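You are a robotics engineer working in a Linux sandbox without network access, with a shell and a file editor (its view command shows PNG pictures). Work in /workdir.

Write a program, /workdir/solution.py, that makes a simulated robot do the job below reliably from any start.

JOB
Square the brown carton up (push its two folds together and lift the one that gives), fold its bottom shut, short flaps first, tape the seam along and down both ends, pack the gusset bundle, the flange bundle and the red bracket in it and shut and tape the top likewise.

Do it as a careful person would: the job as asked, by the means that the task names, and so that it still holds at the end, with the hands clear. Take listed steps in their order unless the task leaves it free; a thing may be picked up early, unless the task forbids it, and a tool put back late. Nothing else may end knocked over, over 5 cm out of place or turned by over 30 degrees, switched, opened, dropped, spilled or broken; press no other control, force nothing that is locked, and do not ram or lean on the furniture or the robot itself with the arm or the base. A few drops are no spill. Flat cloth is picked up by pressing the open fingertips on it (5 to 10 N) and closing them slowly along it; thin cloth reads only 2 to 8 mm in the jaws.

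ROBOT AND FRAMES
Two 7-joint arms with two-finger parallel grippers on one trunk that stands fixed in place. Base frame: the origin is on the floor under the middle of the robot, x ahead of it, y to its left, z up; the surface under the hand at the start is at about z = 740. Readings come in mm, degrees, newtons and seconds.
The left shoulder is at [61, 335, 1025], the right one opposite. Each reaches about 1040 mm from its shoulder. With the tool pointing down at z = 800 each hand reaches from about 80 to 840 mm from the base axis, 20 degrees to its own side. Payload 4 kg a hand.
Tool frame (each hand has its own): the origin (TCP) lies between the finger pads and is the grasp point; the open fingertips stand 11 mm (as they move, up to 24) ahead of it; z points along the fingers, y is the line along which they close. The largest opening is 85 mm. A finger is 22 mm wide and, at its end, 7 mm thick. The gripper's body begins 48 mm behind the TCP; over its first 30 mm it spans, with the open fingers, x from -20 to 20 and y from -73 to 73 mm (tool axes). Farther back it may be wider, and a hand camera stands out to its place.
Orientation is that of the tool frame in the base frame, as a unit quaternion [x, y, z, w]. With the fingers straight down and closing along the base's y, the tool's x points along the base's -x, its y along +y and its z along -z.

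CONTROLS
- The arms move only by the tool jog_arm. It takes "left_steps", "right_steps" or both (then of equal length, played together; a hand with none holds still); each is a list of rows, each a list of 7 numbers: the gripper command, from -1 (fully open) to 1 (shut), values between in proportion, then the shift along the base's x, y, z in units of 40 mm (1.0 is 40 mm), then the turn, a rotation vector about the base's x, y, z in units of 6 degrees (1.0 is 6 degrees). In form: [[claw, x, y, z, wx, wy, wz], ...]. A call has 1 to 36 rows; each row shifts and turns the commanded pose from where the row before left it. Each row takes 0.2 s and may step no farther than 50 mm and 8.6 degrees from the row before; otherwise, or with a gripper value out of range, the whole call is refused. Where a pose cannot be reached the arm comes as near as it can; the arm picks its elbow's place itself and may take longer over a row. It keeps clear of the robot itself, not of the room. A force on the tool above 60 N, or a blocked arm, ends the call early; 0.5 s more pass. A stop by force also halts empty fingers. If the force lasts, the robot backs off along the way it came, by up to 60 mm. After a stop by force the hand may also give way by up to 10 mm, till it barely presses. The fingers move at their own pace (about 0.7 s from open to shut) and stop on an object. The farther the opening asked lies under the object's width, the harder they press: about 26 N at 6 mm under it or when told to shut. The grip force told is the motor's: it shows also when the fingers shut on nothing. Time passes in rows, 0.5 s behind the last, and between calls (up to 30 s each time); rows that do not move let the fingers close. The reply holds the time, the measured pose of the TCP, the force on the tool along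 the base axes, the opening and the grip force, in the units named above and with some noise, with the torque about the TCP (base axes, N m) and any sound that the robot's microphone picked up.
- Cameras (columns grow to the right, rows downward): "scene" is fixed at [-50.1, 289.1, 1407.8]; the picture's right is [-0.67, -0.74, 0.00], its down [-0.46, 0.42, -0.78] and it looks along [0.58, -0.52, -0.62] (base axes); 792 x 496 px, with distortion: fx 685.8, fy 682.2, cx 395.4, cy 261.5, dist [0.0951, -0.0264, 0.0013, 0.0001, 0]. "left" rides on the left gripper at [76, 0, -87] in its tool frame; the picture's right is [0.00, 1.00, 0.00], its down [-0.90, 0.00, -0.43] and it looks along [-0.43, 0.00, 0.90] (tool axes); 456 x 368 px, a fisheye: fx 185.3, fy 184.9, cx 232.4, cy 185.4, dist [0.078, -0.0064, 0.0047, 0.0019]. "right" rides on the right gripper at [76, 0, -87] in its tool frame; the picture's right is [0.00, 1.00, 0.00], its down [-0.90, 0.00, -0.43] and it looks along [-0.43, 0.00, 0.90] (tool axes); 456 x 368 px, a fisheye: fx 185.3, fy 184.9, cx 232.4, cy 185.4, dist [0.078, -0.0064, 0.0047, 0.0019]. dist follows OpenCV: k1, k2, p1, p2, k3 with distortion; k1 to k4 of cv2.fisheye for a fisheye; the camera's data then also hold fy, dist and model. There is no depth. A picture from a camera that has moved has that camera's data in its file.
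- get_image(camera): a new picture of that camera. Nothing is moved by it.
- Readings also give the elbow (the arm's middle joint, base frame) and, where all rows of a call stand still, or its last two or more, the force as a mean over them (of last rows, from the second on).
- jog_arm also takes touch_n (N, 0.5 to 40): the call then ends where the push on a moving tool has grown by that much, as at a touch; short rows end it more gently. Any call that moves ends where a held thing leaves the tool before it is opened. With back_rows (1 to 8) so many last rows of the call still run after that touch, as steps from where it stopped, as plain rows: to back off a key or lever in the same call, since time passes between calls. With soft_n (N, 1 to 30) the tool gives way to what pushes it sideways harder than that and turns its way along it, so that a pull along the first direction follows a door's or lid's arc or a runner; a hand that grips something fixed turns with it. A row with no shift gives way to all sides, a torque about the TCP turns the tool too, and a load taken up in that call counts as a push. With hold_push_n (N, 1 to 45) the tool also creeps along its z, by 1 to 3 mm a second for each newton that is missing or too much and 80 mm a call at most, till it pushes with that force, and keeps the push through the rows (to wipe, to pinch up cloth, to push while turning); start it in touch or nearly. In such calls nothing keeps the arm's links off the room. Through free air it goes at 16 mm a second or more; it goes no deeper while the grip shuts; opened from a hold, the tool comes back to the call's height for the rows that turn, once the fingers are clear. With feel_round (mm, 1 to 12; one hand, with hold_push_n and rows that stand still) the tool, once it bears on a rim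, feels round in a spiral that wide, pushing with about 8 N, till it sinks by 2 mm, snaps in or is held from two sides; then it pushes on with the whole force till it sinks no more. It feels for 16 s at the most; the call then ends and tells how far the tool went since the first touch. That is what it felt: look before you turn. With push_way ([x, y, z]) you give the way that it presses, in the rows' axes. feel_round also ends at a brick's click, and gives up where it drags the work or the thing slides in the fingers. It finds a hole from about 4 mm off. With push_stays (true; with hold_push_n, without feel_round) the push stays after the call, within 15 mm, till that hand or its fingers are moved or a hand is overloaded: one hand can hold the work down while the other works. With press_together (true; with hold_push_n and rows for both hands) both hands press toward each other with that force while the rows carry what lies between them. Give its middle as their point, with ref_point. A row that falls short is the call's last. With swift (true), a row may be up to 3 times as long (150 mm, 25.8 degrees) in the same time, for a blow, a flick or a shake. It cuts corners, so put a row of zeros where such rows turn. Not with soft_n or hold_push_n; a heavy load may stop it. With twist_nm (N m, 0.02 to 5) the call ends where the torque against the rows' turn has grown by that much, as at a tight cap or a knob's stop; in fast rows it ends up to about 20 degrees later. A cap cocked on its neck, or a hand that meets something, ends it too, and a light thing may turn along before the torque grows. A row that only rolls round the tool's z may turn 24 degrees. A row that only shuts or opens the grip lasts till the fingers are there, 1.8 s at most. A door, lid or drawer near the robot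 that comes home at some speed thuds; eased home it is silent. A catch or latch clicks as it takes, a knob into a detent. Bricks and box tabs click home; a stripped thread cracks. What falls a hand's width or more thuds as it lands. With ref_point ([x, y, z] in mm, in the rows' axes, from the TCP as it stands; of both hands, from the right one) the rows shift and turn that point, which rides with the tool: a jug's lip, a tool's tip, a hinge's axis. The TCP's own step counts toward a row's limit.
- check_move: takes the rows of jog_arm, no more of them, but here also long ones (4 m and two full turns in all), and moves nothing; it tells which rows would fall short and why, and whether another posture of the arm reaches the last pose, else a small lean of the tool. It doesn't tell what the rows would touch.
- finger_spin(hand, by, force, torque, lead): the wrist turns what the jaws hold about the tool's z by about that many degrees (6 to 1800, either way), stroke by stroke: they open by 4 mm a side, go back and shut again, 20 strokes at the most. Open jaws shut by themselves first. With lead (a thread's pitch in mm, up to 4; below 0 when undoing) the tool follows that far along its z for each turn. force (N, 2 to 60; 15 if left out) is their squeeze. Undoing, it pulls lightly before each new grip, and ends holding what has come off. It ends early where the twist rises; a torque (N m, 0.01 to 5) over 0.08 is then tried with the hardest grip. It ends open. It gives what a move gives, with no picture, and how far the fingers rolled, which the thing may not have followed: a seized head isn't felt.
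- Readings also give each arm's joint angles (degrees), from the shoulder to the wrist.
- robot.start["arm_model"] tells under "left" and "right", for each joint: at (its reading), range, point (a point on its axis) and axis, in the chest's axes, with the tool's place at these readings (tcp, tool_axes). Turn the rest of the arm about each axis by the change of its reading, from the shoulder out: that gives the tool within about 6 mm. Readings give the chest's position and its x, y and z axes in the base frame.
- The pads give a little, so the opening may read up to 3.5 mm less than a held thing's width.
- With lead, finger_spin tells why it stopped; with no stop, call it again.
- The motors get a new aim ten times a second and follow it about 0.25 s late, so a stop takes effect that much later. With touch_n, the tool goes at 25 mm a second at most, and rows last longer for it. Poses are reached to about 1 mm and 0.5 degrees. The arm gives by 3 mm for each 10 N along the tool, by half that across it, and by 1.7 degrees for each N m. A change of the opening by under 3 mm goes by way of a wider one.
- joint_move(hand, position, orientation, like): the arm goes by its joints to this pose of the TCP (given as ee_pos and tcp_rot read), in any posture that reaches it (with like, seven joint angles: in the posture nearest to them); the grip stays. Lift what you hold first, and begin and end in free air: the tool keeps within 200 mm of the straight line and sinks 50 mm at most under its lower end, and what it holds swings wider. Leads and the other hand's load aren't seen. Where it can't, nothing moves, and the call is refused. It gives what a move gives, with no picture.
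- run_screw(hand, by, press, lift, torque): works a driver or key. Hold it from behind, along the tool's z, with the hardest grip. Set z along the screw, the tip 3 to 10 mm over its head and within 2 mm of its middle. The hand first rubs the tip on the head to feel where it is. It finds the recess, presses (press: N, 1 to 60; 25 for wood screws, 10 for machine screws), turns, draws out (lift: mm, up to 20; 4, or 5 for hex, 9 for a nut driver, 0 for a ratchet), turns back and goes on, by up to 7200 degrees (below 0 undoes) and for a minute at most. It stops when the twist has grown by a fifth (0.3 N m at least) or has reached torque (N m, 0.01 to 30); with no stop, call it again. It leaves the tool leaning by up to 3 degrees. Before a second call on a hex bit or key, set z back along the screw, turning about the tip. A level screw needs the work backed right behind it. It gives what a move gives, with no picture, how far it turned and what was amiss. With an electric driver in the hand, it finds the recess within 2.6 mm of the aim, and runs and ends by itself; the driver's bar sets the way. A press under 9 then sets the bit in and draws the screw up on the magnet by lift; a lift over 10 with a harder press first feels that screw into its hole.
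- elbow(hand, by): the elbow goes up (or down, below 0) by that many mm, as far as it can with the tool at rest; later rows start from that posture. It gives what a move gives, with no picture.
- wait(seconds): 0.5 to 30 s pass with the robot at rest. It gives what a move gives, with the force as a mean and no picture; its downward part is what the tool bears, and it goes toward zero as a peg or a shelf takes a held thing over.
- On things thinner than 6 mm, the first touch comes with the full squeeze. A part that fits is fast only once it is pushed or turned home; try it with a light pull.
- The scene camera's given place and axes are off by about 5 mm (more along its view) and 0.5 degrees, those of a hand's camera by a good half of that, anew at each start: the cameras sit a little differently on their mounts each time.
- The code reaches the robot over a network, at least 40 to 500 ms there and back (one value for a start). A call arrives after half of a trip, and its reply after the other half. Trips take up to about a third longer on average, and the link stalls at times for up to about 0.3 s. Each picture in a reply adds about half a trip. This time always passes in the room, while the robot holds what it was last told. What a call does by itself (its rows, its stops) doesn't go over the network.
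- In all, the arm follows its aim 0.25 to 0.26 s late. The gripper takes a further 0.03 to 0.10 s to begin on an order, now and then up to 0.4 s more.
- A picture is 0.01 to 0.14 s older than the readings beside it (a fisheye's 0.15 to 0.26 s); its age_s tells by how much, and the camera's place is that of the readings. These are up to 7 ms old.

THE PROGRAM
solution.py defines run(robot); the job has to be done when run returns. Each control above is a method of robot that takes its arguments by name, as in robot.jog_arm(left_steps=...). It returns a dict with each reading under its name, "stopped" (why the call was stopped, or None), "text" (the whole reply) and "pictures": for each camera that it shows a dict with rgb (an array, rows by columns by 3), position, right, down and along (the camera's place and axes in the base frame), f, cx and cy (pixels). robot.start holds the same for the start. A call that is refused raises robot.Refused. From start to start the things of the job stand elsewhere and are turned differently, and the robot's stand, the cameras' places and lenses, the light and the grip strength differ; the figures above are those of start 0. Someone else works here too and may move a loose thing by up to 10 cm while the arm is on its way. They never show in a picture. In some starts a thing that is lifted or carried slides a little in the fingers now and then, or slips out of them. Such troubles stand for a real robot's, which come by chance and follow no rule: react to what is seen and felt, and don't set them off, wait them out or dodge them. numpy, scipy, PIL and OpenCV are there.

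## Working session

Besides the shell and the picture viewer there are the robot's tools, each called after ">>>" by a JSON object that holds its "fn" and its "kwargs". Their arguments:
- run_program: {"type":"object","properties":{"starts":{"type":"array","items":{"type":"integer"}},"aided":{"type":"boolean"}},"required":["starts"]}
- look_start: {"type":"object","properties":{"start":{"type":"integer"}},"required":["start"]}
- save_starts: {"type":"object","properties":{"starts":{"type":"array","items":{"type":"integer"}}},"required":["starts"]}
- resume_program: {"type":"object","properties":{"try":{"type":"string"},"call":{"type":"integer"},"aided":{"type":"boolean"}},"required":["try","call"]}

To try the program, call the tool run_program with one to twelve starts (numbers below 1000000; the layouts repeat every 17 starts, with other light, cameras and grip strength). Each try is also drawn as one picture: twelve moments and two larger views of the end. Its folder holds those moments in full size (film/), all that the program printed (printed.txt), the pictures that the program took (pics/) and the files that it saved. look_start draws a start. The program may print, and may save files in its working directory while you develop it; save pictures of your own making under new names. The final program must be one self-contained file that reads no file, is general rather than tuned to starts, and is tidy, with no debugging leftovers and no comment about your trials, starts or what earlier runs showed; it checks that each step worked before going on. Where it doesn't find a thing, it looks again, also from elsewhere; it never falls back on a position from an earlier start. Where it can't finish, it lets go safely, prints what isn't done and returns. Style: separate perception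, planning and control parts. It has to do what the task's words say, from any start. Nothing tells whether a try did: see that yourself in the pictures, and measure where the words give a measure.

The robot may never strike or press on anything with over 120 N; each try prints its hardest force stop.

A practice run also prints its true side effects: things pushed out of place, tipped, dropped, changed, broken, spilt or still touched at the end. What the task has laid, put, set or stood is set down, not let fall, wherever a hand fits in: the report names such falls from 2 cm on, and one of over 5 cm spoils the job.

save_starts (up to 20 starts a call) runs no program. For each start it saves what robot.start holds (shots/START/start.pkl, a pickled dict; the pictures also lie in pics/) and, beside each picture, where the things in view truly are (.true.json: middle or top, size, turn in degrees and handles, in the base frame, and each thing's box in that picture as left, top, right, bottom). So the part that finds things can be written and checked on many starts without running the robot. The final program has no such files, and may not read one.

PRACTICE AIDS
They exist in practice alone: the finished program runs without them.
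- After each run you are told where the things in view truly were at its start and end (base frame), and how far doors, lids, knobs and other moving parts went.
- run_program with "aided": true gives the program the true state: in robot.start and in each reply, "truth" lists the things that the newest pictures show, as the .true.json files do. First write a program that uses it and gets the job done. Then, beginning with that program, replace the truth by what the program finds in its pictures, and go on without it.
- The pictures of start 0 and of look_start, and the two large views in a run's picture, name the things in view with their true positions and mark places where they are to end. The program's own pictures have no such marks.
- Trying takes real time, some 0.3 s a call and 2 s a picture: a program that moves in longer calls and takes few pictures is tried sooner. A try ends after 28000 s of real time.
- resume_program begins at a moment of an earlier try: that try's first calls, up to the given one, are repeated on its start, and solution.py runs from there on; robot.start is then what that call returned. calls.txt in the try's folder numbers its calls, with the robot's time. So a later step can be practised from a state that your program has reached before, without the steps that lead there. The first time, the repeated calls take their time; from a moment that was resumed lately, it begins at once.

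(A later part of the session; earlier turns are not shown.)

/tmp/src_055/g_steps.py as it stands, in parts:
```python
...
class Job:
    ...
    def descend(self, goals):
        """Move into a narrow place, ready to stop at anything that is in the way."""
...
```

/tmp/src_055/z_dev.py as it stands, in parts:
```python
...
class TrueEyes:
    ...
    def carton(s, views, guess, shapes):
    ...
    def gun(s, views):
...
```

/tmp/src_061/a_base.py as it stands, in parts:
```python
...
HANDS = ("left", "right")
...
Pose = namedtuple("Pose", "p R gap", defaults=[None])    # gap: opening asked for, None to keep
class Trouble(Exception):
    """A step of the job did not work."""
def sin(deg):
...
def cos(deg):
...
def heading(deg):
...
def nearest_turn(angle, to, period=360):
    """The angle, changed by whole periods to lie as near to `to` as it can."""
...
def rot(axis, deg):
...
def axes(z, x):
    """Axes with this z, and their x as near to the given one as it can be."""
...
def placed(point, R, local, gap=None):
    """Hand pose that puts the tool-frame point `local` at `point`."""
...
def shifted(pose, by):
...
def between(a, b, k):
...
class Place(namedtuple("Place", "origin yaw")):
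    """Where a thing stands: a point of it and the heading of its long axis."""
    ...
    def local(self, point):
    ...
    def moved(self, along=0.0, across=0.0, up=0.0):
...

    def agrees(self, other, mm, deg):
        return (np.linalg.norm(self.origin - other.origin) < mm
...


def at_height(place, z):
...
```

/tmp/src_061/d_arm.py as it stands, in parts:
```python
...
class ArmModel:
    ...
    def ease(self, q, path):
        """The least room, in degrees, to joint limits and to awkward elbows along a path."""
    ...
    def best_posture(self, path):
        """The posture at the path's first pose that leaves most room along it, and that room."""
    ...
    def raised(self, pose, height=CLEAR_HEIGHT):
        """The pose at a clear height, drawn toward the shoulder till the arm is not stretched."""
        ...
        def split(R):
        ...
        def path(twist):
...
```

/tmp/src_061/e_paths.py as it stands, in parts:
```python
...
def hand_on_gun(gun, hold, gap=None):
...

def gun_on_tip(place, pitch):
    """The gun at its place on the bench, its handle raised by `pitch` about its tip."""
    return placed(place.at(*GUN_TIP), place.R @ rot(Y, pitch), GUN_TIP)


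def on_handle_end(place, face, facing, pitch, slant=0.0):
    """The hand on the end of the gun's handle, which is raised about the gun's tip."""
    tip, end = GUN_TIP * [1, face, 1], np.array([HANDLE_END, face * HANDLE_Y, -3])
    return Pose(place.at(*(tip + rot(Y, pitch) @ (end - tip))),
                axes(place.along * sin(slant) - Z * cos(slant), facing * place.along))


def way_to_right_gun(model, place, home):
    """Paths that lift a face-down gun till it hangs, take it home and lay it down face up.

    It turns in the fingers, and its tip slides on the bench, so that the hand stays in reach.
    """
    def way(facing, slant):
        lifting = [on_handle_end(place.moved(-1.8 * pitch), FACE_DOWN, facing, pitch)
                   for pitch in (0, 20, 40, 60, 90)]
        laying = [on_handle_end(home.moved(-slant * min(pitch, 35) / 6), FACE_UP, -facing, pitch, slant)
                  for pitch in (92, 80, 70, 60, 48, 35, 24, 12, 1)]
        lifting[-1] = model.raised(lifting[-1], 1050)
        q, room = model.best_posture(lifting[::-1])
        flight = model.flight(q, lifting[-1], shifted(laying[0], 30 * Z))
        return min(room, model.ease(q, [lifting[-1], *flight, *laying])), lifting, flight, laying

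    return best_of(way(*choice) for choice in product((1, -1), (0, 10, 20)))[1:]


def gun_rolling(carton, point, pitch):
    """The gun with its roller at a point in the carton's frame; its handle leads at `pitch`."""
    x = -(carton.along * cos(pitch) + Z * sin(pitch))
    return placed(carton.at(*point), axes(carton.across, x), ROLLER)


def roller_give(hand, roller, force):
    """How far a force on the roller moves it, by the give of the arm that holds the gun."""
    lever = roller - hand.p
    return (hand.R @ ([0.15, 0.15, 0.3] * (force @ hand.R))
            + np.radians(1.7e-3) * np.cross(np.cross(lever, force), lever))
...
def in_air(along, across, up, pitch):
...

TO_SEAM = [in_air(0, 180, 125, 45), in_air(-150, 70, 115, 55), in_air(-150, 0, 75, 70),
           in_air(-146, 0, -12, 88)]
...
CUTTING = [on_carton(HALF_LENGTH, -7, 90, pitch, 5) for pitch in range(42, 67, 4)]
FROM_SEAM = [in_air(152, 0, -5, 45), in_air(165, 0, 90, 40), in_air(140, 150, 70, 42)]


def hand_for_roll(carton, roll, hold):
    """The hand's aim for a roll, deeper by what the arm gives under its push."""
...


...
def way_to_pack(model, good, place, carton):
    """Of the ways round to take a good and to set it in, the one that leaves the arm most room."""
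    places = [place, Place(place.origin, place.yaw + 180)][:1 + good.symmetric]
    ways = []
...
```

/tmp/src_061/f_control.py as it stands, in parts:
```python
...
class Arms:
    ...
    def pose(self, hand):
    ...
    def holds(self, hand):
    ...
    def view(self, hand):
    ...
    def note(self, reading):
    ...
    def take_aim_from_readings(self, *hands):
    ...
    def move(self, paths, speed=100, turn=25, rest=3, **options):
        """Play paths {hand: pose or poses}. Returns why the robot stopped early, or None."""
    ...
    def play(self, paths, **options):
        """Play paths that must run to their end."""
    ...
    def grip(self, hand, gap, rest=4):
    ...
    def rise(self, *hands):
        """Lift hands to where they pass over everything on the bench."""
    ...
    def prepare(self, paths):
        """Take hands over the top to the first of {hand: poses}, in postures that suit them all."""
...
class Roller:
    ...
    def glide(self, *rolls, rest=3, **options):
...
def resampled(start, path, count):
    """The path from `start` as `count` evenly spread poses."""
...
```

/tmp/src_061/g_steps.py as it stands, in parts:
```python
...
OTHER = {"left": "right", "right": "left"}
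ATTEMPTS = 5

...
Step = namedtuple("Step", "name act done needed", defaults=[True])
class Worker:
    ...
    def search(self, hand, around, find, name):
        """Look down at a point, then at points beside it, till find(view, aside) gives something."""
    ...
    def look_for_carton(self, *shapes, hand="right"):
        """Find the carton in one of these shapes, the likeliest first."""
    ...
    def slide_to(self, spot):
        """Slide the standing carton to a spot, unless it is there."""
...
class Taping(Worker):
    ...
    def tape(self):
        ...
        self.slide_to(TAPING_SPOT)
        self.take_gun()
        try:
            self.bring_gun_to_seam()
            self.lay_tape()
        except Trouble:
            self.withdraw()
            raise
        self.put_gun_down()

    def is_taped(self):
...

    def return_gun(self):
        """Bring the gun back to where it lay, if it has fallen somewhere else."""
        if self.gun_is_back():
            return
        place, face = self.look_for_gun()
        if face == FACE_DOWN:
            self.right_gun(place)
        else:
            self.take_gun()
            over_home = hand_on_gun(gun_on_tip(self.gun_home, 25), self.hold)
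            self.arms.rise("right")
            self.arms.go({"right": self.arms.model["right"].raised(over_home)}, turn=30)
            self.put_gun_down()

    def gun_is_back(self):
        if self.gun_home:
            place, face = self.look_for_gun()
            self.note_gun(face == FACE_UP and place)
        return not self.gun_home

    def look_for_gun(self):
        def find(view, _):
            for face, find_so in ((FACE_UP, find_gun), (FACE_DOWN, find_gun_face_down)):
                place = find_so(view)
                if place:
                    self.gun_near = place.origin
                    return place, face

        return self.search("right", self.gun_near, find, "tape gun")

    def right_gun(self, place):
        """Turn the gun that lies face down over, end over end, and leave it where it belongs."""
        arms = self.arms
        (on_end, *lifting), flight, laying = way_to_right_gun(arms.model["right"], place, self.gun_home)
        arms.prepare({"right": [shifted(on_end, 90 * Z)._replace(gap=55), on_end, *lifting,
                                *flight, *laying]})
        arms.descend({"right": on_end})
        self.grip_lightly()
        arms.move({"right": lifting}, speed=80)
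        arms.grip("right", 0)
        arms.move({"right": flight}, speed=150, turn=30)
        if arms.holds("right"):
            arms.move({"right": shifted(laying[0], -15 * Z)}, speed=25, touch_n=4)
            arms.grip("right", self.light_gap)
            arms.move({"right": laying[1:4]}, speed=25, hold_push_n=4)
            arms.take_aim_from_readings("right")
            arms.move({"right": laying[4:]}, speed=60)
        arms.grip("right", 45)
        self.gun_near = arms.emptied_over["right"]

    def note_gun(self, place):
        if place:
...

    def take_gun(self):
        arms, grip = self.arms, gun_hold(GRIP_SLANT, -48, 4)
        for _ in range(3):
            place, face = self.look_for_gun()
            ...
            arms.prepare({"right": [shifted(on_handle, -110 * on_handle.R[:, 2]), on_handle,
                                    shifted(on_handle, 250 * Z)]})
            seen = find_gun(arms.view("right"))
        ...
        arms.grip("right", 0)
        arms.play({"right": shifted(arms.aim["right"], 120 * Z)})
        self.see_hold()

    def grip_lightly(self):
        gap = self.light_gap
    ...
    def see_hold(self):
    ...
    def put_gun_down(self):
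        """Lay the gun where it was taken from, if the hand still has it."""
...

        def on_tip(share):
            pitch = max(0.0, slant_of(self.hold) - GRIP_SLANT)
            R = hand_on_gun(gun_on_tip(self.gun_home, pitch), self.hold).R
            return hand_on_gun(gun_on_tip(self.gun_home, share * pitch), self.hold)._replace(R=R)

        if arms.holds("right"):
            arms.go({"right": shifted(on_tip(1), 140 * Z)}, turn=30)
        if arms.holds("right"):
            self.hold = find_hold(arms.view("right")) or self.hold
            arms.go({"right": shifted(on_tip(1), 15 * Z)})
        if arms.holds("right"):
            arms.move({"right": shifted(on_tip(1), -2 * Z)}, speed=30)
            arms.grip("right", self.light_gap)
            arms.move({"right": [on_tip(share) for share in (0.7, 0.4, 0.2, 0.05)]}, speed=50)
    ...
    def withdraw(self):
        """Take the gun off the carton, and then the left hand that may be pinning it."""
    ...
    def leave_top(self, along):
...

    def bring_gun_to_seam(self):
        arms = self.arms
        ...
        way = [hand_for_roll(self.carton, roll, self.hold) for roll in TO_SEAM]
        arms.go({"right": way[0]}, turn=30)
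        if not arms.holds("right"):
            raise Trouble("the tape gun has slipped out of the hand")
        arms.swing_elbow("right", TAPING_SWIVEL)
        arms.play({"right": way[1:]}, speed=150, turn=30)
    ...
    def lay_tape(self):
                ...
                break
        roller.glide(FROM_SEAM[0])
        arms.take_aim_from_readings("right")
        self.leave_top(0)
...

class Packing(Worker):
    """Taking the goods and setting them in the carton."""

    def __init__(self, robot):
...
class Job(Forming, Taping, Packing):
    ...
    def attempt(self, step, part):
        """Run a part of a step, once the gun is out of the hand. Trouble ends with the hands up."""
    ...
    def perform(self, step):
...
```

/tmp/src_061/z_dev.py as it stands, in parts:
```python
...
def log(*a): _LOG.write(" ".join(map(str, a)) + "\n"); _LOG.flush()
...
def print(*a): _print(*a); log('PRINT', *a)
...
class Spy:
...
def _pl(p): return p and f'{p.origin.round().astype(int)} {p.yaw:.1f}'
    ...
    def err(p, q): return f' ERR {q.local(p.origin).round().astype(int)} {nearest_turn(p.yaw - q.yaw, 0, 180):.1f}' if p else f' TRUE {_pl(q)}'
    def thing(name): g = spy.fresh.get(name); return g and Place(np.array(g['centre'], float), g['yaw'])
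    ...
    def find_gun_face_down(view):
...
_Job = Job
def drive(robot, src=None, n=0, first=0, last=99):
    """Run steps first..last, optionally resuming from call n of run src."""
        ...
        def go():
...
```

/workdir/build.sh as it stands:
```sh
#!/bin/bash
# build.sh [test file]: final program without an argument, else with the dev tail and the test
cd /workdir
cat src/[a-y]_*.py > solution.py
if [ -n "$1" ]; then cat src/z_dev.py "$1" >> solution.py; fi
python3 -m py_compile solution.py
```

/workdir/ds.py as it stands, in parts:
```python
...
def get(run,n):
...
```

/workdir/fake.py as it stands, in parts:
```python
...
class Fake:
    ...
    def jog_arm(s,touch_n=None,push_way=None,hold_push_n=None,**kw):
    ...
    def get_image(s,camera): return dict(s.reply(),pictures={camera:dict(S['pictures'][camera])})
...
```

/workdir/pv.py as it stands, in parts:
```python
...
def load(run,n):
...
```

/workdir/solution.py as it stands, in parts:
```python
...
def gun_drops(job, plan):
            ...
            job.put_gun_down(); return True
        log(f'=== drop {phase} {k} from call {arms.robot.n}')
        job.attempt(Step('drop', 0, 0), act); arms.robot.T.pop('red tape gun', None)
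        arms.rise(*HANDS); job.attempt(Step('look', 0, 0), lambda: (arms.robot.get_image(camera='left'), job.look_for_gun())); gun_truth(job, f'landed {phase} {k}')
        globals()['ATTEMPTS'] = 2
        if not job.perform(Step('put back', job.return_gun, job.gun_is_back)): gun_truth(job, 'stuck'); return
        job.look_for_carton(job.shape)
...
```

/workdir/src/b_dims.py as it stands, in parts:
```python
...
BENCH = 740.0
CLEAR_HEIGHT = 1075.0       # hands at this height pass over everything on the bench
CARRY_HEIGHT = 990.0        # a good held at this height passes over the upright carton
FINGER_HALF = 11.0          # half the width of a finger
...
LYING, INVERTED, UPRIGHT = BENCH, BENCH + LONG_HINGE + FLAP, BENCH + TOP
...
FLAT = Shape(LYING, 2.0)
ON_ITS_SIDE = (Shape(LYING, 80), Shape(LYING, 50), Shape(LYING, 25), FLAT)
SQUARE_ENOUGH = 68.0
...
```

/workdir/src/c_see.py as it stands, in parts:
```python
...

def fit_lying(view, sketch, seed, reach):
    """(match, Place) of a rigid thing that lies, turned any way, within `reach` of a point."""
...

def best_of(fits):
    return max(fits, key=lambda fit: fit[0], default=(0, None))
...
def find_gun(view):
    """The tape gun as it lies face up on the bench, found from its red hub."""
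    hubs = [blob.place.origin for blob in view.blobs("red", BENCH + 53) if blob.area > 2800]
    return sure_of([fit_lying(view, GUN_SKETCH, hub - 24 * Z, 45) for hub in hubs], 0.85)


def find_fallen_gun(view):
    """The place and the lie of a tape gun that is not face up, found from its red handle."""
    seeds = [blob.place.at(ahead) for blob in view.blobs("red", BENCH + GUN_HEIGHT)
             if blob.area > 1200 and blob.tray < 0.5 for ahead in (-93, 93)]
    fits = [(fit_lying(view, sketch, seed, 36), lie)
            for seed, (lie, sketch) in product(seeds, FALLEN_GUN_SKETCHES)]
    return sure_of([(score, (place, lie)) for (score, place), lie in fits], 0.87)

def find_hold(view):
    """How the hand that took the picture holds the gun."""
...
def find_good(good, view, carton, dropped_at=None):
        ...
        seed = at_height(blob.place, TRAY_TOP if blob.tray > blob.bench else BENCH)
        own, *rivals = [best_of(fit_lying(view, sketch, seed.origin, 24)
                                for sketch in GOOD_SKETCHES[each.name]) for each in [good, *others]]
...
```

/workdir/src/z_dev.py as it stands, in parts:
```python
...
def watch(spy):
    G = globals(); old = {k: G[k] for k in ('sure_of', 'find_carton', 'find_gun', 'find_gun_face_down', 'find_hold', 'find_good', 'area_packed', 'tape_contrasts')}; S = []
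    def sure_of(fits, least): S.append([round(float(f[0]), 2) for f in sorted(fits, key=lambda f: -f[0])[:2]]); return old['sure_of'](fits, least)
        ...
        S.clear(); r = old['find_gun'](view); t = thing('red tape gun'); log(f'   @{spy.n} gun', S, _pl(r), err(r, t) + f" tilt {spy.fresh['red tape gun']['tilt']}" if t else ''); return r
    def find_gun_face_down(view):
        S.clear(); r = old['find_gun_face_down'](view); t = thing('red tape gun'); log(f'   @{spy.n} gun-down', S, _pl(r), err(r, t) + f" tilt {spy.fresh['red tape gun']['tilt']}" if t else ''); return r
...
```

View /workdir/v/m.png

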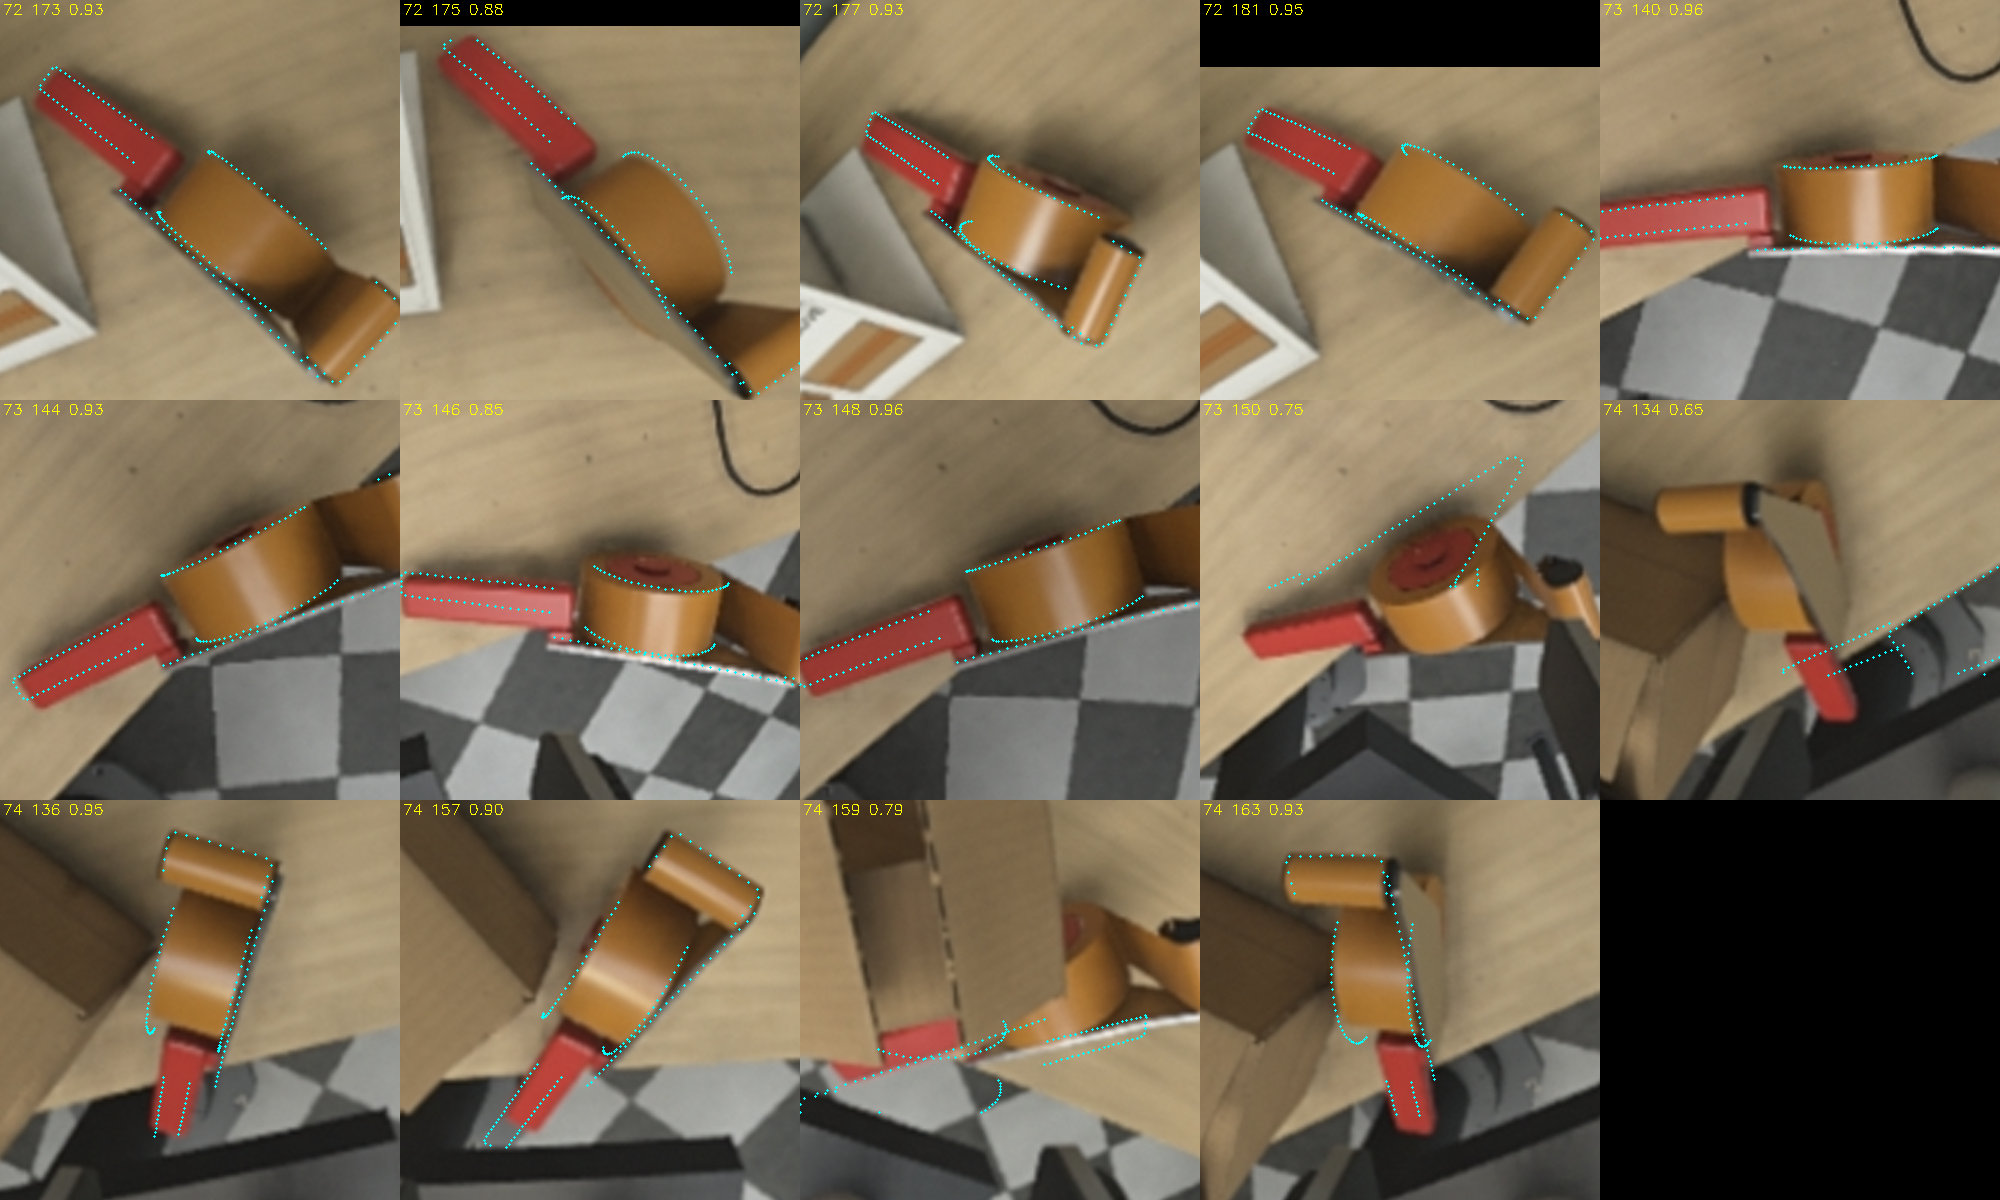

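```bash
cd /workdir; cat > /tmp/e.py <<'E'
import sys; sys.path.insert(0,'/workdir')
from sub import sub
sub('src/b_dims.py',[("Shape(LYING, 80), Shape(LYING, 50), Shape(LYING, 25), FLAT)","*(Shape(LYING, shear) for shear in (80, 66, 50, 25)), FLAT)"),
("CARRY_HEIGHT = 990.0 ","SKIM_HEIGHT = BENCH + 52    # with its roller at this height, the gun just clears the bench\nCARRY_HEIGHT = 990.0 ")])
sub('src/c_see.py',[(("def fit_lying(","def best_of"),'''def fit_lying(view, sketch, seed, reach, turn=180):
    """(match, Place) of a rigid thing that lies within `reach` and `turn` of a Place."""
    def place(values):
        return Place(np.array([*values[:2], seed.origin[2]]), values[2])

    def draw(values):
        return posed(sketch, place(values).origin, place(values).R)

    starts = scan([view], posed(sketch, seed.origin, seed.R), seed, reach, turn, reach / 6)
    fits = [refine([view], draw, [*start.origin[:2], start.yaw], [20] * 3) for start in starts]
    return best_of((match([view], draw(values)), place(values)) for values in fits)


'''),
("""    hubs = [blob.place.origin for blob in view.blobs("red", BENCH + 53) if blob.area > 2800]
    return sure_of([fit_lying(view, GUN_SKETCH, hub - 24 * Z, 45) for hub in hubs], 0.85)
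""","""    hubs = [blob.place.origin for blob in view.blobs("red", BENCH + 53) if blob.area > 2800]
    return sure_of([fit_lying(view, GUN_SKETCH, Place(hub - 24 * Z, 0), 45) for hub in hubs], 0.85)
"""),
("""    seeds = [blob.place.at(ahead) for blob in view.blobs("red", BENCH + GUN_HEIGHT)
             if blob.area > 1200 and blob.tray < 0.5 for ahead in (-93, 93)]
    fits = [(fit_lying(view, sketch, seed, 36), lie)
""","""    seeds = [blob.place.turned(turn).moved(90) for blob in view.blobs("red", BENCH + GUN_HEIGHT)
             if blob.area > 1200 and blob.tray < 0.5 for turn in (0, 180)]
    fits = [(fit_lying(view, sketch, seed, 36, 30), lie)
"""),
("fit_lying(view, sketch, seed.origin, 24)","fit_lying(view, sketch, seed, 24)")])
sub('src/a_base.py',[("    def agrees(","""    def turned(self, by):
        return Place(self.origin, self.yaw + by)

    def agrees(""")])
sub('src/e_paths.py',[(("def gun_on_tip(","def gun_rolling"),'''def gun_on_tip(place, pitch):
    """The gun at its place on the bench, its handle raised by `pitch` about its tip."""
    return placed(place.at(*GUN_TIP), place.R @ rot(Y, pitch), GUN_TIP)


def gun_hanging(place, hold):
    """The gun with its tip at its place, as it hangs in this hold from a hand that took it."""
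    return gun_on_tip(place, max(0.0, slant_of(hold) - GRIP_SLANT))


def skimming(place, goal, hold):
    """The hand's way from the gun's place to a pose of the gun, so low that a fall does no harm.

    The gun stays flat as long as it can, for so it would land face up.
    """
    flat = gun_hanging(place, hold)
    start, end = (np.array([*(gun.p + gun.R @ ROLLER)[:2], SKIM_HEIGHT]) for gun in (flat, goal))
    return [hand_on_gun(placed(start + k * (end - start), between(flat, goal, k * k).R, ROLLER), hold)
            for k in np.linspace(0, 1, 9)]


def way_to_tip_gun(place, lie):
    """Shut fingertips push against the top of the roll of a gun that stands on its edge."""
    R = place.R @ lie.R
    top = place.origin + place.R @ lie.p + R @ [*ROLL_MIDDLE, 0] + 36 * Z
    hand = axes(-Z, heading(nearest_turn(place.yaw, 0, 180)))
    return [placed(top + out * R[:, 2] + up * Z, hand, [0, 0, 24], 0)
            for out, up in ((50, 70), (50, 0), (-15, 0))]


def on_handle_end(place, face, facing, pitch, slant=0.0):
    """The hand on the end of the gun's handle, which is raised about the gun's tip."""
    tip, end = GUN_TIP * [1, face, 1], np.array([HANDLE_END, face * HANDLE_Y, -3])
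    return Pose(place.at(*(tip + rot(Y, pitch) @ (end - tip))),
                axes(place.along * sin(slant) - Z * cos(slant), facing * place.along))


def way_to_turn_gun(model, place, home):
    """Paths that lift a face-down gun till it hangs, take it home and lay it down face up.

    It turns in the fingers, and its tip is drawn over the bench, so the hand stays in reach.
    """
    def way(facing):
        lifting = [on_handle_end(place.moved(-1.8 * pitch), -1, facing, pitch)
                   for pitch in (0, 20, 40, 60, 90)]
        laying = [on_handle_end(home, 1, -facing, pitch, min(35, 15 + pitch / 2))
                  for pitch in (75, 62, 48, 35, 24, 12, 1)]
        lifting[-1] = model.raised(lifting[-1], 1050)
        q, room = model.best_posture(lifting[::-1])
        flight = model.flight(q, lifting[-1], shifted(laying[0], 15 * Z))
        return min(room, model.ease(q, [lifting[-1], *flight, *laying])), lifting, flight, laying

    return best_of(way(facing) for facing in (1, -1))[1:]


'''),
("TO_SEAM = [","BESIDE_CARTON = in_air(80, 240, 0, 45)\nTO_SEAM = ["),
("FROM_SEAM = [in_air(152, 0, -5, 45), in_air(165, 0, 90, 40), in_air(140, 150, 70, 42)]","FROM_SEAM = [in_air(152, 0, -5, 45), in_air(156, 130, -5, 45)]"),
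("[place, Place(place.origin, place.yaw + 180)]","[place, place.turned(180)]"),
("""def hand_for_roll(""",'''def way_to_carton(place, carton, hold):
    """The low way from the gun's place to beside the carton."""
    return skimming(place, gun_rolling(carton, *BESIDE_CARTON[:2]), hold)


def hand_for_roll(''')])
sub('src/g_steps.py',[("ATTEMPTS = 5","ATTEMPTS = 7"),
("""        self.take_gun()
        try:
            self.bring_gun_to_seam()
            self.lay_tape()
        except Trouble:
            self.withdraw()
            raise
        self.put_gun_down()
""","""        place = self.take_gun()
        try:
            self.bring_gun_to_seam(place)
            self.lay_tape()
            self.bring_gun_from_seam()
        except Trouble:
            self.withdraw()
            raise
        self.put_gun_down()
"""),
(("    def return_gun(self):","    def note_gun"),'''    def return_gun(self):
        """Bring the gun back to where it lay, if it has fallen somewhere else."""
        if self.gun_is_back():
            return
        place = self.take_gun()
        if place.agrees(self.gun_home, 220, 70):
            way = skimming(place, gun_hanging(self.gun_home, self.hold), self.hold)
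            self.arms.play({"right": way}, speed=150, turn=30)
        self.put_gun_down()

    def gun_is_back(self):
        if self.gun_home:
            place, lie = self.look_for_gun()
            self.note_gun(lie is FACE_UP and place)
        return not self.gun_home

    def look_for_gun(self):
        def find(view, _):
            place = find_gun(view)
            return (place, FACE_UP) if place else find_fallen_gun(view)

        place, lie = self.search("right", self.gun_near, find, "tape gun")
        self.gun_near = place.origin
        return place, lie

    def get_gun_face_up(self):
        for _ in range(4):
            place, lie = self.look_for_gun()
            if lie is FACE_UP:
                return place
            self.gun_home = self.gun_home or place
            if lie is FACE_DOWN:
                self.turn_gun_over(place)
            else:
                self.tip_gun_over(place, lie)
        raise Trouble("the tape gun does not come to lie face up")

    def tip_gun_over(self, place, lie):
        over, beside, pushed = way = way_to_tip_gun(place, lie)
        self.arms.prepare({"right": way})
        self.arms.descend({"right": beside})
        self.arms.move({"right": pushed}, touch_n=9)

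    def turn_gun_over(self, place):
        """Turn the gun that lies face down over, end over end, and leave it where it belongs."""
        arms = self.arms
        (on_end, *lifting), flight, laying = way_to_turn_gun(arms.model["right"], place, self.gun_home)
        arms.prepare({"right": [shifted(on_end, 90 * Z)._replace(gap=55), on_end, *lifting,
                                *flight, *laying]})
        arms.descend({"right": on_end})
        self.grip_lightly()
        arms.move({"right": lifting}, speed=80)
        arms.grip("right", 0)
        arms.move({"right": flight}, speed=150, turn=30)
        if arms.holds("right"):
            arms.move({"right": shifted(laying[0], -50 * Z)}, speed=25, touch_n=2)
            arms.grip("right", self.light_gap)
            height = arms.aim["right"].p[2]
            arms.move({"right": [shifted(pose, min(0.0, height - pose.p[2]) * Z) for pose in laying]},
                      speed=60)
        arms.grip("right", 45)
        self.gun_near = arms.emptied_over["right"]

'''),
("""            place, face = self.look_for_gun()
            if face == FACE_DOWN:
                self.gun_home = self.gun_home or place
                raise Trouble("the tape gun lies face down")
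""","""            place = self.get_gun_face_up()
"""),
("""shifted(on_handle, 250 * Z)]})""","""shifted(on_handle, 100 * Z)]})"""),
("""        arms.play({"right": shifted(arms.aim["right"], 120 * Z)})
        self.see_hold()
""","""        self.see_hold()
        return seen
"""),
("    def take_gun(self):\n",'''    def take_gun(self):
        """Lift the gun just off the bench. Returns where it lay."""
'''),
(("        def on_tip(share):","        if arms.holds(\"right\"):\n            arms.move({\"right\": shifted(on_tip(1), -2"),'''        def on_tip(share):
            hanging = hand_on_gun(gun_hanging(self.gun_home, self.hold), self.hold)
            pitch = share * max(0.0, slant_of(self.hold) - GRIP_SLANT)
            return hand_on_gun(gun_on_tip(self.gun_home, pitch), self.hold)._replace(R=hanging.R)

        if arms.holds("right") and np.linalg.norm(arms.aim["right"].p - on_tip(1).p) > 45:
            arms.rise("right")
            arms.go({"right": arms.model["right"].raised(on_tip(1))}, turn=30)
            arms.go({"right": shifted(on_tip(1), 35 * Z)})
        if arms.holds("right"):
            self.hold = find_hold(arms.view("right")) or self.hold
            arms.go({"right": shifted(on_tip(1), 15 * Z)})
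'''),
("    def bring_gun_to_seam(self):","    def bring_gun_to_seam(self, place):"),
("""        arms.go({"right": way[0]}, turn=30)
        if not arms.holds("right"):
            raise Trouble("the tape gun has slipped out of the hand")
""","""        if arms.holds("right"):
            arms.move({"right": [*way_to_carton(place, self.carton, self.hold), way[0]]},
                      speed=150, turn=30, rest=0)
        if not arms.holds("right"):
            raise Trouble("the tape gun has slipped out of the hand")
        arms.go({"right": way[0]}, turn=30)
"""),
(("        roller.glide(FROM_SEAM[0])\n","\n\nclass Packing"),'''        roller.glide(FROM_SEAM[0], rest=0)

    def bring_gun_from_seam(self):
        arms = self.arms
        arms.take_aim_from_readings("right")
        arms.play({"right": [hand_for_roll(self.carton, FROM_SEAM[1], self.hold),
                             *way_to_carton(self.gun_home, self.carton, self.hold)[::-1]]},
                  speed=150, turn=30)
        self.leave_top(0)
''')])
sub('src/z_dev.py',[("'find_gun_face_down', 'find_hold'","'find_fallen_gun', 'find_hold'"),
(("    def find_gun_face_down(view):","    def find_hold"),'''    def find_fallen_gun(view):
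        S.clear(); r = old['find_fallen_gun'](view); t = thing('red tape gun')
        log(f'   @{spy.n} fallen', S, r and (_pl(r[0]), [k for k in ('FACE_DOWN', 'ON_ITS_ROLL', 'ON_ITS_ROLLER') if G[k] is r[1]]), err(r and r[0], t) + f" tilt {spy.fresh['red tape gun']['tilt']}" if t else ''); return r
''')])
E
python3 /tmp/e.py; echo "def run(robot): drive(robot)" > /tmp/plain.py; ./build.sh /tmp/plain.py; ./fakeall.sh
```

```text
#0 19 The carton is packed, shut and t cpu 15 
[137] put_gun_down<tape 384s | r [360 -454 878] q[-56 12 -41 140 48 15 -55] !! right J4 limit
[348] put_gun_down<tape 887s | r [360 -454 878] q[-56 12 -41 140 48 15 -55] !! right J4 limit
[363] 920s | l [509 -107 1075] F[0. 0. 20.] g85/0 q[25 44 -4
#1 15 The carton is packed, shut and t cpu 14 
[360] 888s | l [509 -107 1075] F[0. 0. 20.] g85/0 q[27 43 -3
#2 17 The carton is packed, shut and t cpu 14 
[362] 911s | l [509 -107 1075] F[0. 0. 20.] g85/0 q[27 43 -3
#3 16 The carton is packed, shut and t cpu 14 
[13] square 38s | l [378 -128 765] q[-1 72 -53 109 -23 1 -74] | r [354 -268 877] q[24 45 -27 105 40 87 -174] !! right J7 limit
[14] square 40s | r [351 -283 925] q[21 38 -28 106 38 91 -169] !! right J7 limit
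[361] 902s | l [509 -107 1075] F[0. 0. 20.] g85/0 q[32 41 -2
#4 16 The carton is packed, shut and t cpu 13 
[361] 898s | l [509 -107 1075] F[0. 0. 20.] g85/0 q[26 44 -4
#5 18 The carton is packed, shut and t cpu 12 
[362] 922s | l [509 -107 1075] F[0. 0. 20.] g85/0 q[25 45 -4
#6 14 The carton is packed, shut and t cpu 13 
[359] 895s | l [509 -107 1075] F[0. 0. 20.] g85/0 q[26 44 -4
#7 14 The carton is packed, shut and t cpu 12 
[359] 884s | l [509 -107 1075] F[0. 0. 20.] g85/0 q[26 43 -4
#8 14 The carton is packed, shut and t cpu 13 
[31] search<look_for_carton 85s | l [440 -24 1075] q[-33 58 -63 116 -76 41 -118] | r [440 -366 1075] q[-42 47 0 91 -55 117 -123] !! right J6 limit
[359] 894s | l [509 -107 1075] F[0. 0. 20.] g85/0 q[27 43 -3
#9 14 The carton is packed, shut and t cpu 14 
[15] search<look_for_carton 44s | l [450 -100 1075] q[-1 40 -47 76 -23 63 -94] | r [380 -273 1075] q[17 32 -28 83 33 116 -158] !! right J6 limit
[358] 890s | l [509 -107 1075] F[0. 0. 20.] g85/0 q[29 42 -3
#10 21 The carton is packed, shut and t cpu 13 
[365] 940s | l [509 -107 1075] F[0. 0. 20.] g85/0 q[32 41 -2
#11 16 The carton is packed, shut and t cpu 13 
[361] 895s | l [509 -107 1075] F[0. 0. 20.] g85/0 q[25 45 -4
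#12 19 The carton is packed, shut and t cpu 11 
[364] 929s | l [509 -107 1075] F[0. 0. 20.] g85/0 q[32 41 -2
#13 15 The carton is packed, shut and t cpu 12 
[360] 899s | l [509 -107 1075] F[0. 0. 20.] g85/0 q[28 43 -3
#14 19 The carton is packed, shut and t cpu 11 
[351] search<look_for_carton 889s | l [341 -114 1075] q[-18 44 -90 106 28 30 22] | r [389 -479 1075] q[4 -8 31 111 176 -57 -157] !! right J5 limit
[364] 920s | l [509 -107 1075] F[0. 0. 20.] g85/0 q[26 44 -4
#15 17 The carton is packed, shut and t cpu 10 
[362] 904s | l [509 -107 1075] F[0. 0. 20.] g85/0 q[26 44 -4
#16 19 The carton is packed, shut and t cpu 13 
[14] square 43s | l [395 -169 765] q[1 78 -59 94 24 19 -114] | r [349 -303 877] q[16 45 -28 106 39 87 -176] !! right J7 limit
[15] square 46s | r [344 -317 925] q[14 38 -29 107 37 91 -171] !! right J7 limit
[364] 927s | l [509 -107 1075] F[0. 0. 20.] g85/0 q[32 41 -2
```

```bash
cd /workdir; cat > /tmp/a.py <<'E'
exec(open('/workdir/pv.py').read())
def layout(s):
    T={}
    for f in glob.glob(f'/workdir/shots/{s}/pics/*.true.json'):
        for t in (lambda d:d if isinstance(d,list) else d['things'])(json.load(open(f))): T[t['name']]=t
    return T
hull=np.vstack([roll_rim(z,0,360) for z in (-28,24)]+[circle(z,141.5,-50.5,13) for z in (-29,27)]+[polygon(z,(-154,-28),(-154,-7),(-90,-7),(-90,-28),(-30,-7)) for z in (-10,10)]+[PLATE])
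def box(c,P,top):
    l=np.abs(c.local(P)); d=np.stack([l[:,0]-114,l[:,1]-79,P[:,2]-top],1); return np.linalg.norm(np.maximum(d,0),axis=1).min()
homes={}
for r in glob.glob('/workdir/runs/0[56]*/log.txt'):
    m=re.search(r'@\d+ gun \[\[.*?\]\] \[ *(\d+) +(-\d+) +769\] (-?[\d.]+)',open(r).read())
    if m: homes[int(r.split('start')[1].split('/')[0])%17]=Place(np.array([float(m[1]),float(m[2]),769]),float(m[3]))
for s in range(17):
    T=layout(s); 
    if s not in homes:
        g=T.get('red tape gun')
        if not g: continue
        homes[s]=Place(np.array(g['centre'],float),g['yaw'])
    hold=gun_hold(43,-54,0); c=at_height(TAPING_SPOT,INVERTED)
    way=[hand_for_roll(c,FROM_SEAM[0],hold),hand_for_roll(c,FROM_SEAM[1],hold)]+way_to_carton(homes[s],c,hold)[::-1]
    way=resampled(way[0],way[1:],80); P=[]
    for h in way: R=h.R@hold.R.T; P.append(h.p-R@hold.p+hull@R.T)
    leaf=[t for k,t in T.items() if 'leaflet' in k or 'sheet' in k or 'card' in k]
    PP=np.vstack(P[16:])
    print(s,homes[s].origin,homes[s].yaw,'carton',round(box(c,np.vstack(P[:16]),940)),round(box(c,PP,940)),'low',round(PP[:,2].min()-740),[(t['name'],t.get('centre'),t.get('size'),t.get('yaw')) for t in leaf])
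E
python3 /tmp/a.py
```

```text
Traceback (most recent call last):
  File "/tmp/a.py", line 22, in <module>
    way=resampled(way[0],way[1:],80); P=[]
        ^^^^^^^^^
NameError: name 'resampled' is not defined
```

```bash
cd /workdir; sed -i "1a exec(open('/workdir/src/f_control.py').read())" /tmp/a.py; python3 /tmp/a.py
```

```text
0 [ 537. -675.  769.] 17.9 carton 24 121 low 20 [('carton leaflet', [795.0, -274.0, 873.0], [420.0, 193.0, 265.0], -86.0)]
1 [ 454. -543.  769.] -11.7 carton 24 89 low 20 []
2 [ 527. -540.  769.] -27.4 carton 24 87 low 20 []
3 [ 471. -515.  769.] -4.7 carton 24 83 low 20 [('carton leaflet', [699.0, -200.0, 873.0], [420.0, 193.0, 265.0], -88.0)]
4 [ 476. -529.  769.] -8.0 carton 24 89 low 20 [('carton leaflet', [800.0, -234.0, 873.0], [420.0, 193.0, 265.0], -96.0)]
5 [ 458. -505.  769.] -14.3 carton 24 76 low 20 []
6 [ 480. -569.  769.] -22.7 carton 24 98 low 20 []
7 [ 571. -511.  769.] 22.0 carton 24 95 low 20 []
8 [ 499. -609.  769.] 9.7 carton 24 107 low 20 []
9 [ 523. -495.  769.] -19.0 carton 24 80 low 20 []
10 [ 453. -489.  769.] 13.6 carton 24 64 low 20 [('carton leaflet', [754.0, -243.0, 873.0], [420.0, 193.0, 265.0], -85.0)]
11 [ 469. -629.  769.] 17.1 carton 24 104 low 20 [('carton leaflet', [805.0, -285.0, 873.0], [420.0, 193.0, 265.0], -101.0)]
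12 [ 484. -621.  769.] 1.0 carton 24 109 low 20 [('carton leaflet', [733.0, -210.0, 873.0], [420.0, 193.0, 265.0], -110.0)]
13 [ 482. -628.  769.] 21.0 carton 24 104 low 20 []
14 [ 481. -480.  769.] -7.2 carton 24 73 low 20 [('carton leaflet', [836.0, -70.0, 873.0], [420.0, 193.0, 265.0], -83.0)]
15 [ 480. -595.  769.] 0.0 carton 24 104 low 20 []
16 [ 482. -549.  769.] -13.7 carton 24 95 low 20 [('carton leaflet', [732.0, -151.0, 873.0], [420.0, 193.0, 265.0], -95.0)]
```

```bash
cd /workdir; cp t.py /tmp/t_061.py; cat > t.py <<'E'
START = int(os.getcwd().split('start')[-1]) if 'start' in os.getcwd() else 0
def gun_truth(job, label):
    g = job.arms.robot.T.get('red tape gun'); log('   @@', label, g and {k: g[k] for k in ('centre', 'yaw', 'tilt', 'handles') if k in g})
def drop_on(job, path, k):
    arms = job.arms
    rows = arms.rows({'right': path}, 150, 30, 3)[0]['right']; i = int(k * (len(rows) - 3))
    rows = rows[:i] + [[0.1] + r[1:] for r in rows[i:i + 3]]
    for f in range(0, len(rows), 36): arms.note(arms.robot.jog_arm(right_steps=rows[f:f + 36]))
    arms.take_aim_from_readings('right'); arms.grip('right', 0); arms.emptied_over['right'] = np.array([*arms.pose('right').p[:2], BENCH])
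def gun_drops(job, plan):
    arms = job.arms
    for phase, k in plan:
        if arms.robot.n > 330: return
        def act():
            job.slide_to(TAPING_SPOT); place = job.take_gun()
            H = lambda rolls: [hand_for_roll(job.carton, r, job.hold) for r in rolls]
            low = way_to_carton(place, job.carton, job.hold)
            if phase == 'to': drop_on(job, low + H(TO_SEAM), k)
            else:
                arms.play({'right': low + H(FROM_SEAM[::-1])}, speed=150, turn=30)
                drop_on(job, H(FROM_SEAM[1:]) + low[::-1], k)
            job.withdraw(); job.put_gun_down(); return True
        log(f'=== drop {phase} {k} from call {arms.robot.n}')
        job.attempt(Step('drop', 0, 0), act); arms.robot.T.pop('red tape gun', None)
        arms.rise(*HANDS); job.attempt(Step('look', 0, 0), lambda: (job.look_for_gun(), arms.robot.get_image(camera='right'))); gun_truth(job, f'landed {phase} {k}')
        globals()['ATTEMPTS'] = 2
        if not job.perform(Step('put back', job.return_gun, job.gun_is_back)): gun_truth(job, 'stuck'); return
        job.look_for_carton(job.shape)
GUN = {85: [('to', .3), ('back', .4), ('to', .5), ('back', .1), ('to', .75), ('to', .4)], 87: [('back', .3), ('to', .42), ('back', .55), ('to', .65), ('back', .15), ('to', .9)],
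       88: [('to', .45), ('back', .48), ('to', .2), ('back', .2), ('to', .58), ('to', 1)], 89: [('back', .35), ('to', .55), ('back', .62), ('to', .35), ('to', .8), ('back', .05)],
       90: [('to', .38), ('back', .25), ('to', .6), ('back', .7), ('to', .7), ('to', .85)], 93: [('back', .45), ('to', .48), ('back', .12), ('to', .95), ('to', .52), ('back', 0)]}
def run(robot):
    if START in GUN:
        old = _Job.steps
        def steps(self): return old(self)[:4] + [Step('drops', lambda: gun_drops(self, GUN[START]), lambda: True)]
        _Job.steps = steps
    drive(robot)
E
./build.sh t.py; cat > /tmp/t2.py <<'E'
START=85
E
sed -e 's/^START = .*/START = 85/' t.py > /tmp/t2.py; ./build.sh /tmp/t2.py; python3 fake.py 0; grep -c . /tmp/fake0/log.txt; grep -E "===|@@" /tmp/fake0/log.txt | tail; ./build.sh t.py
```

```text
[137] put_gun_down<tape 384s | r [360 -454 878] q[-56 12 -41 140 48 15 -55] !! right J4 limit
[348] put_gun_down<tape 887s | r [360 -454 878] q[-56 12 -41 140 48 15 -55] !! right J4 limit
PRINT The carton is packed, shut and taped.
[363] 920s | l [509 -107 1075] F[0. 0. 20.] g85/0 q[25 44 -4
PRINT The carton is packed, shut and taped.
19
The carton is packed, shut and taped.
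cpu 27
365
=== step 4 tape the bottom from call 59
=== step 5 put the tape gun back after the bottom from call 151
=== step 6 turn it over from call 151
=== step 7 pack the gusset bundle from call 180
=== step 8 pack the flange bundle from call 203
=== step 9 pack the red bracket from call 224
=== step 10 fold the short top flaps from call 245
=== step 11 fold the long top flaps from call 258
=== step 12 tape the top from call 271
=== step 13 put the tape gun back after the top from call 362
```

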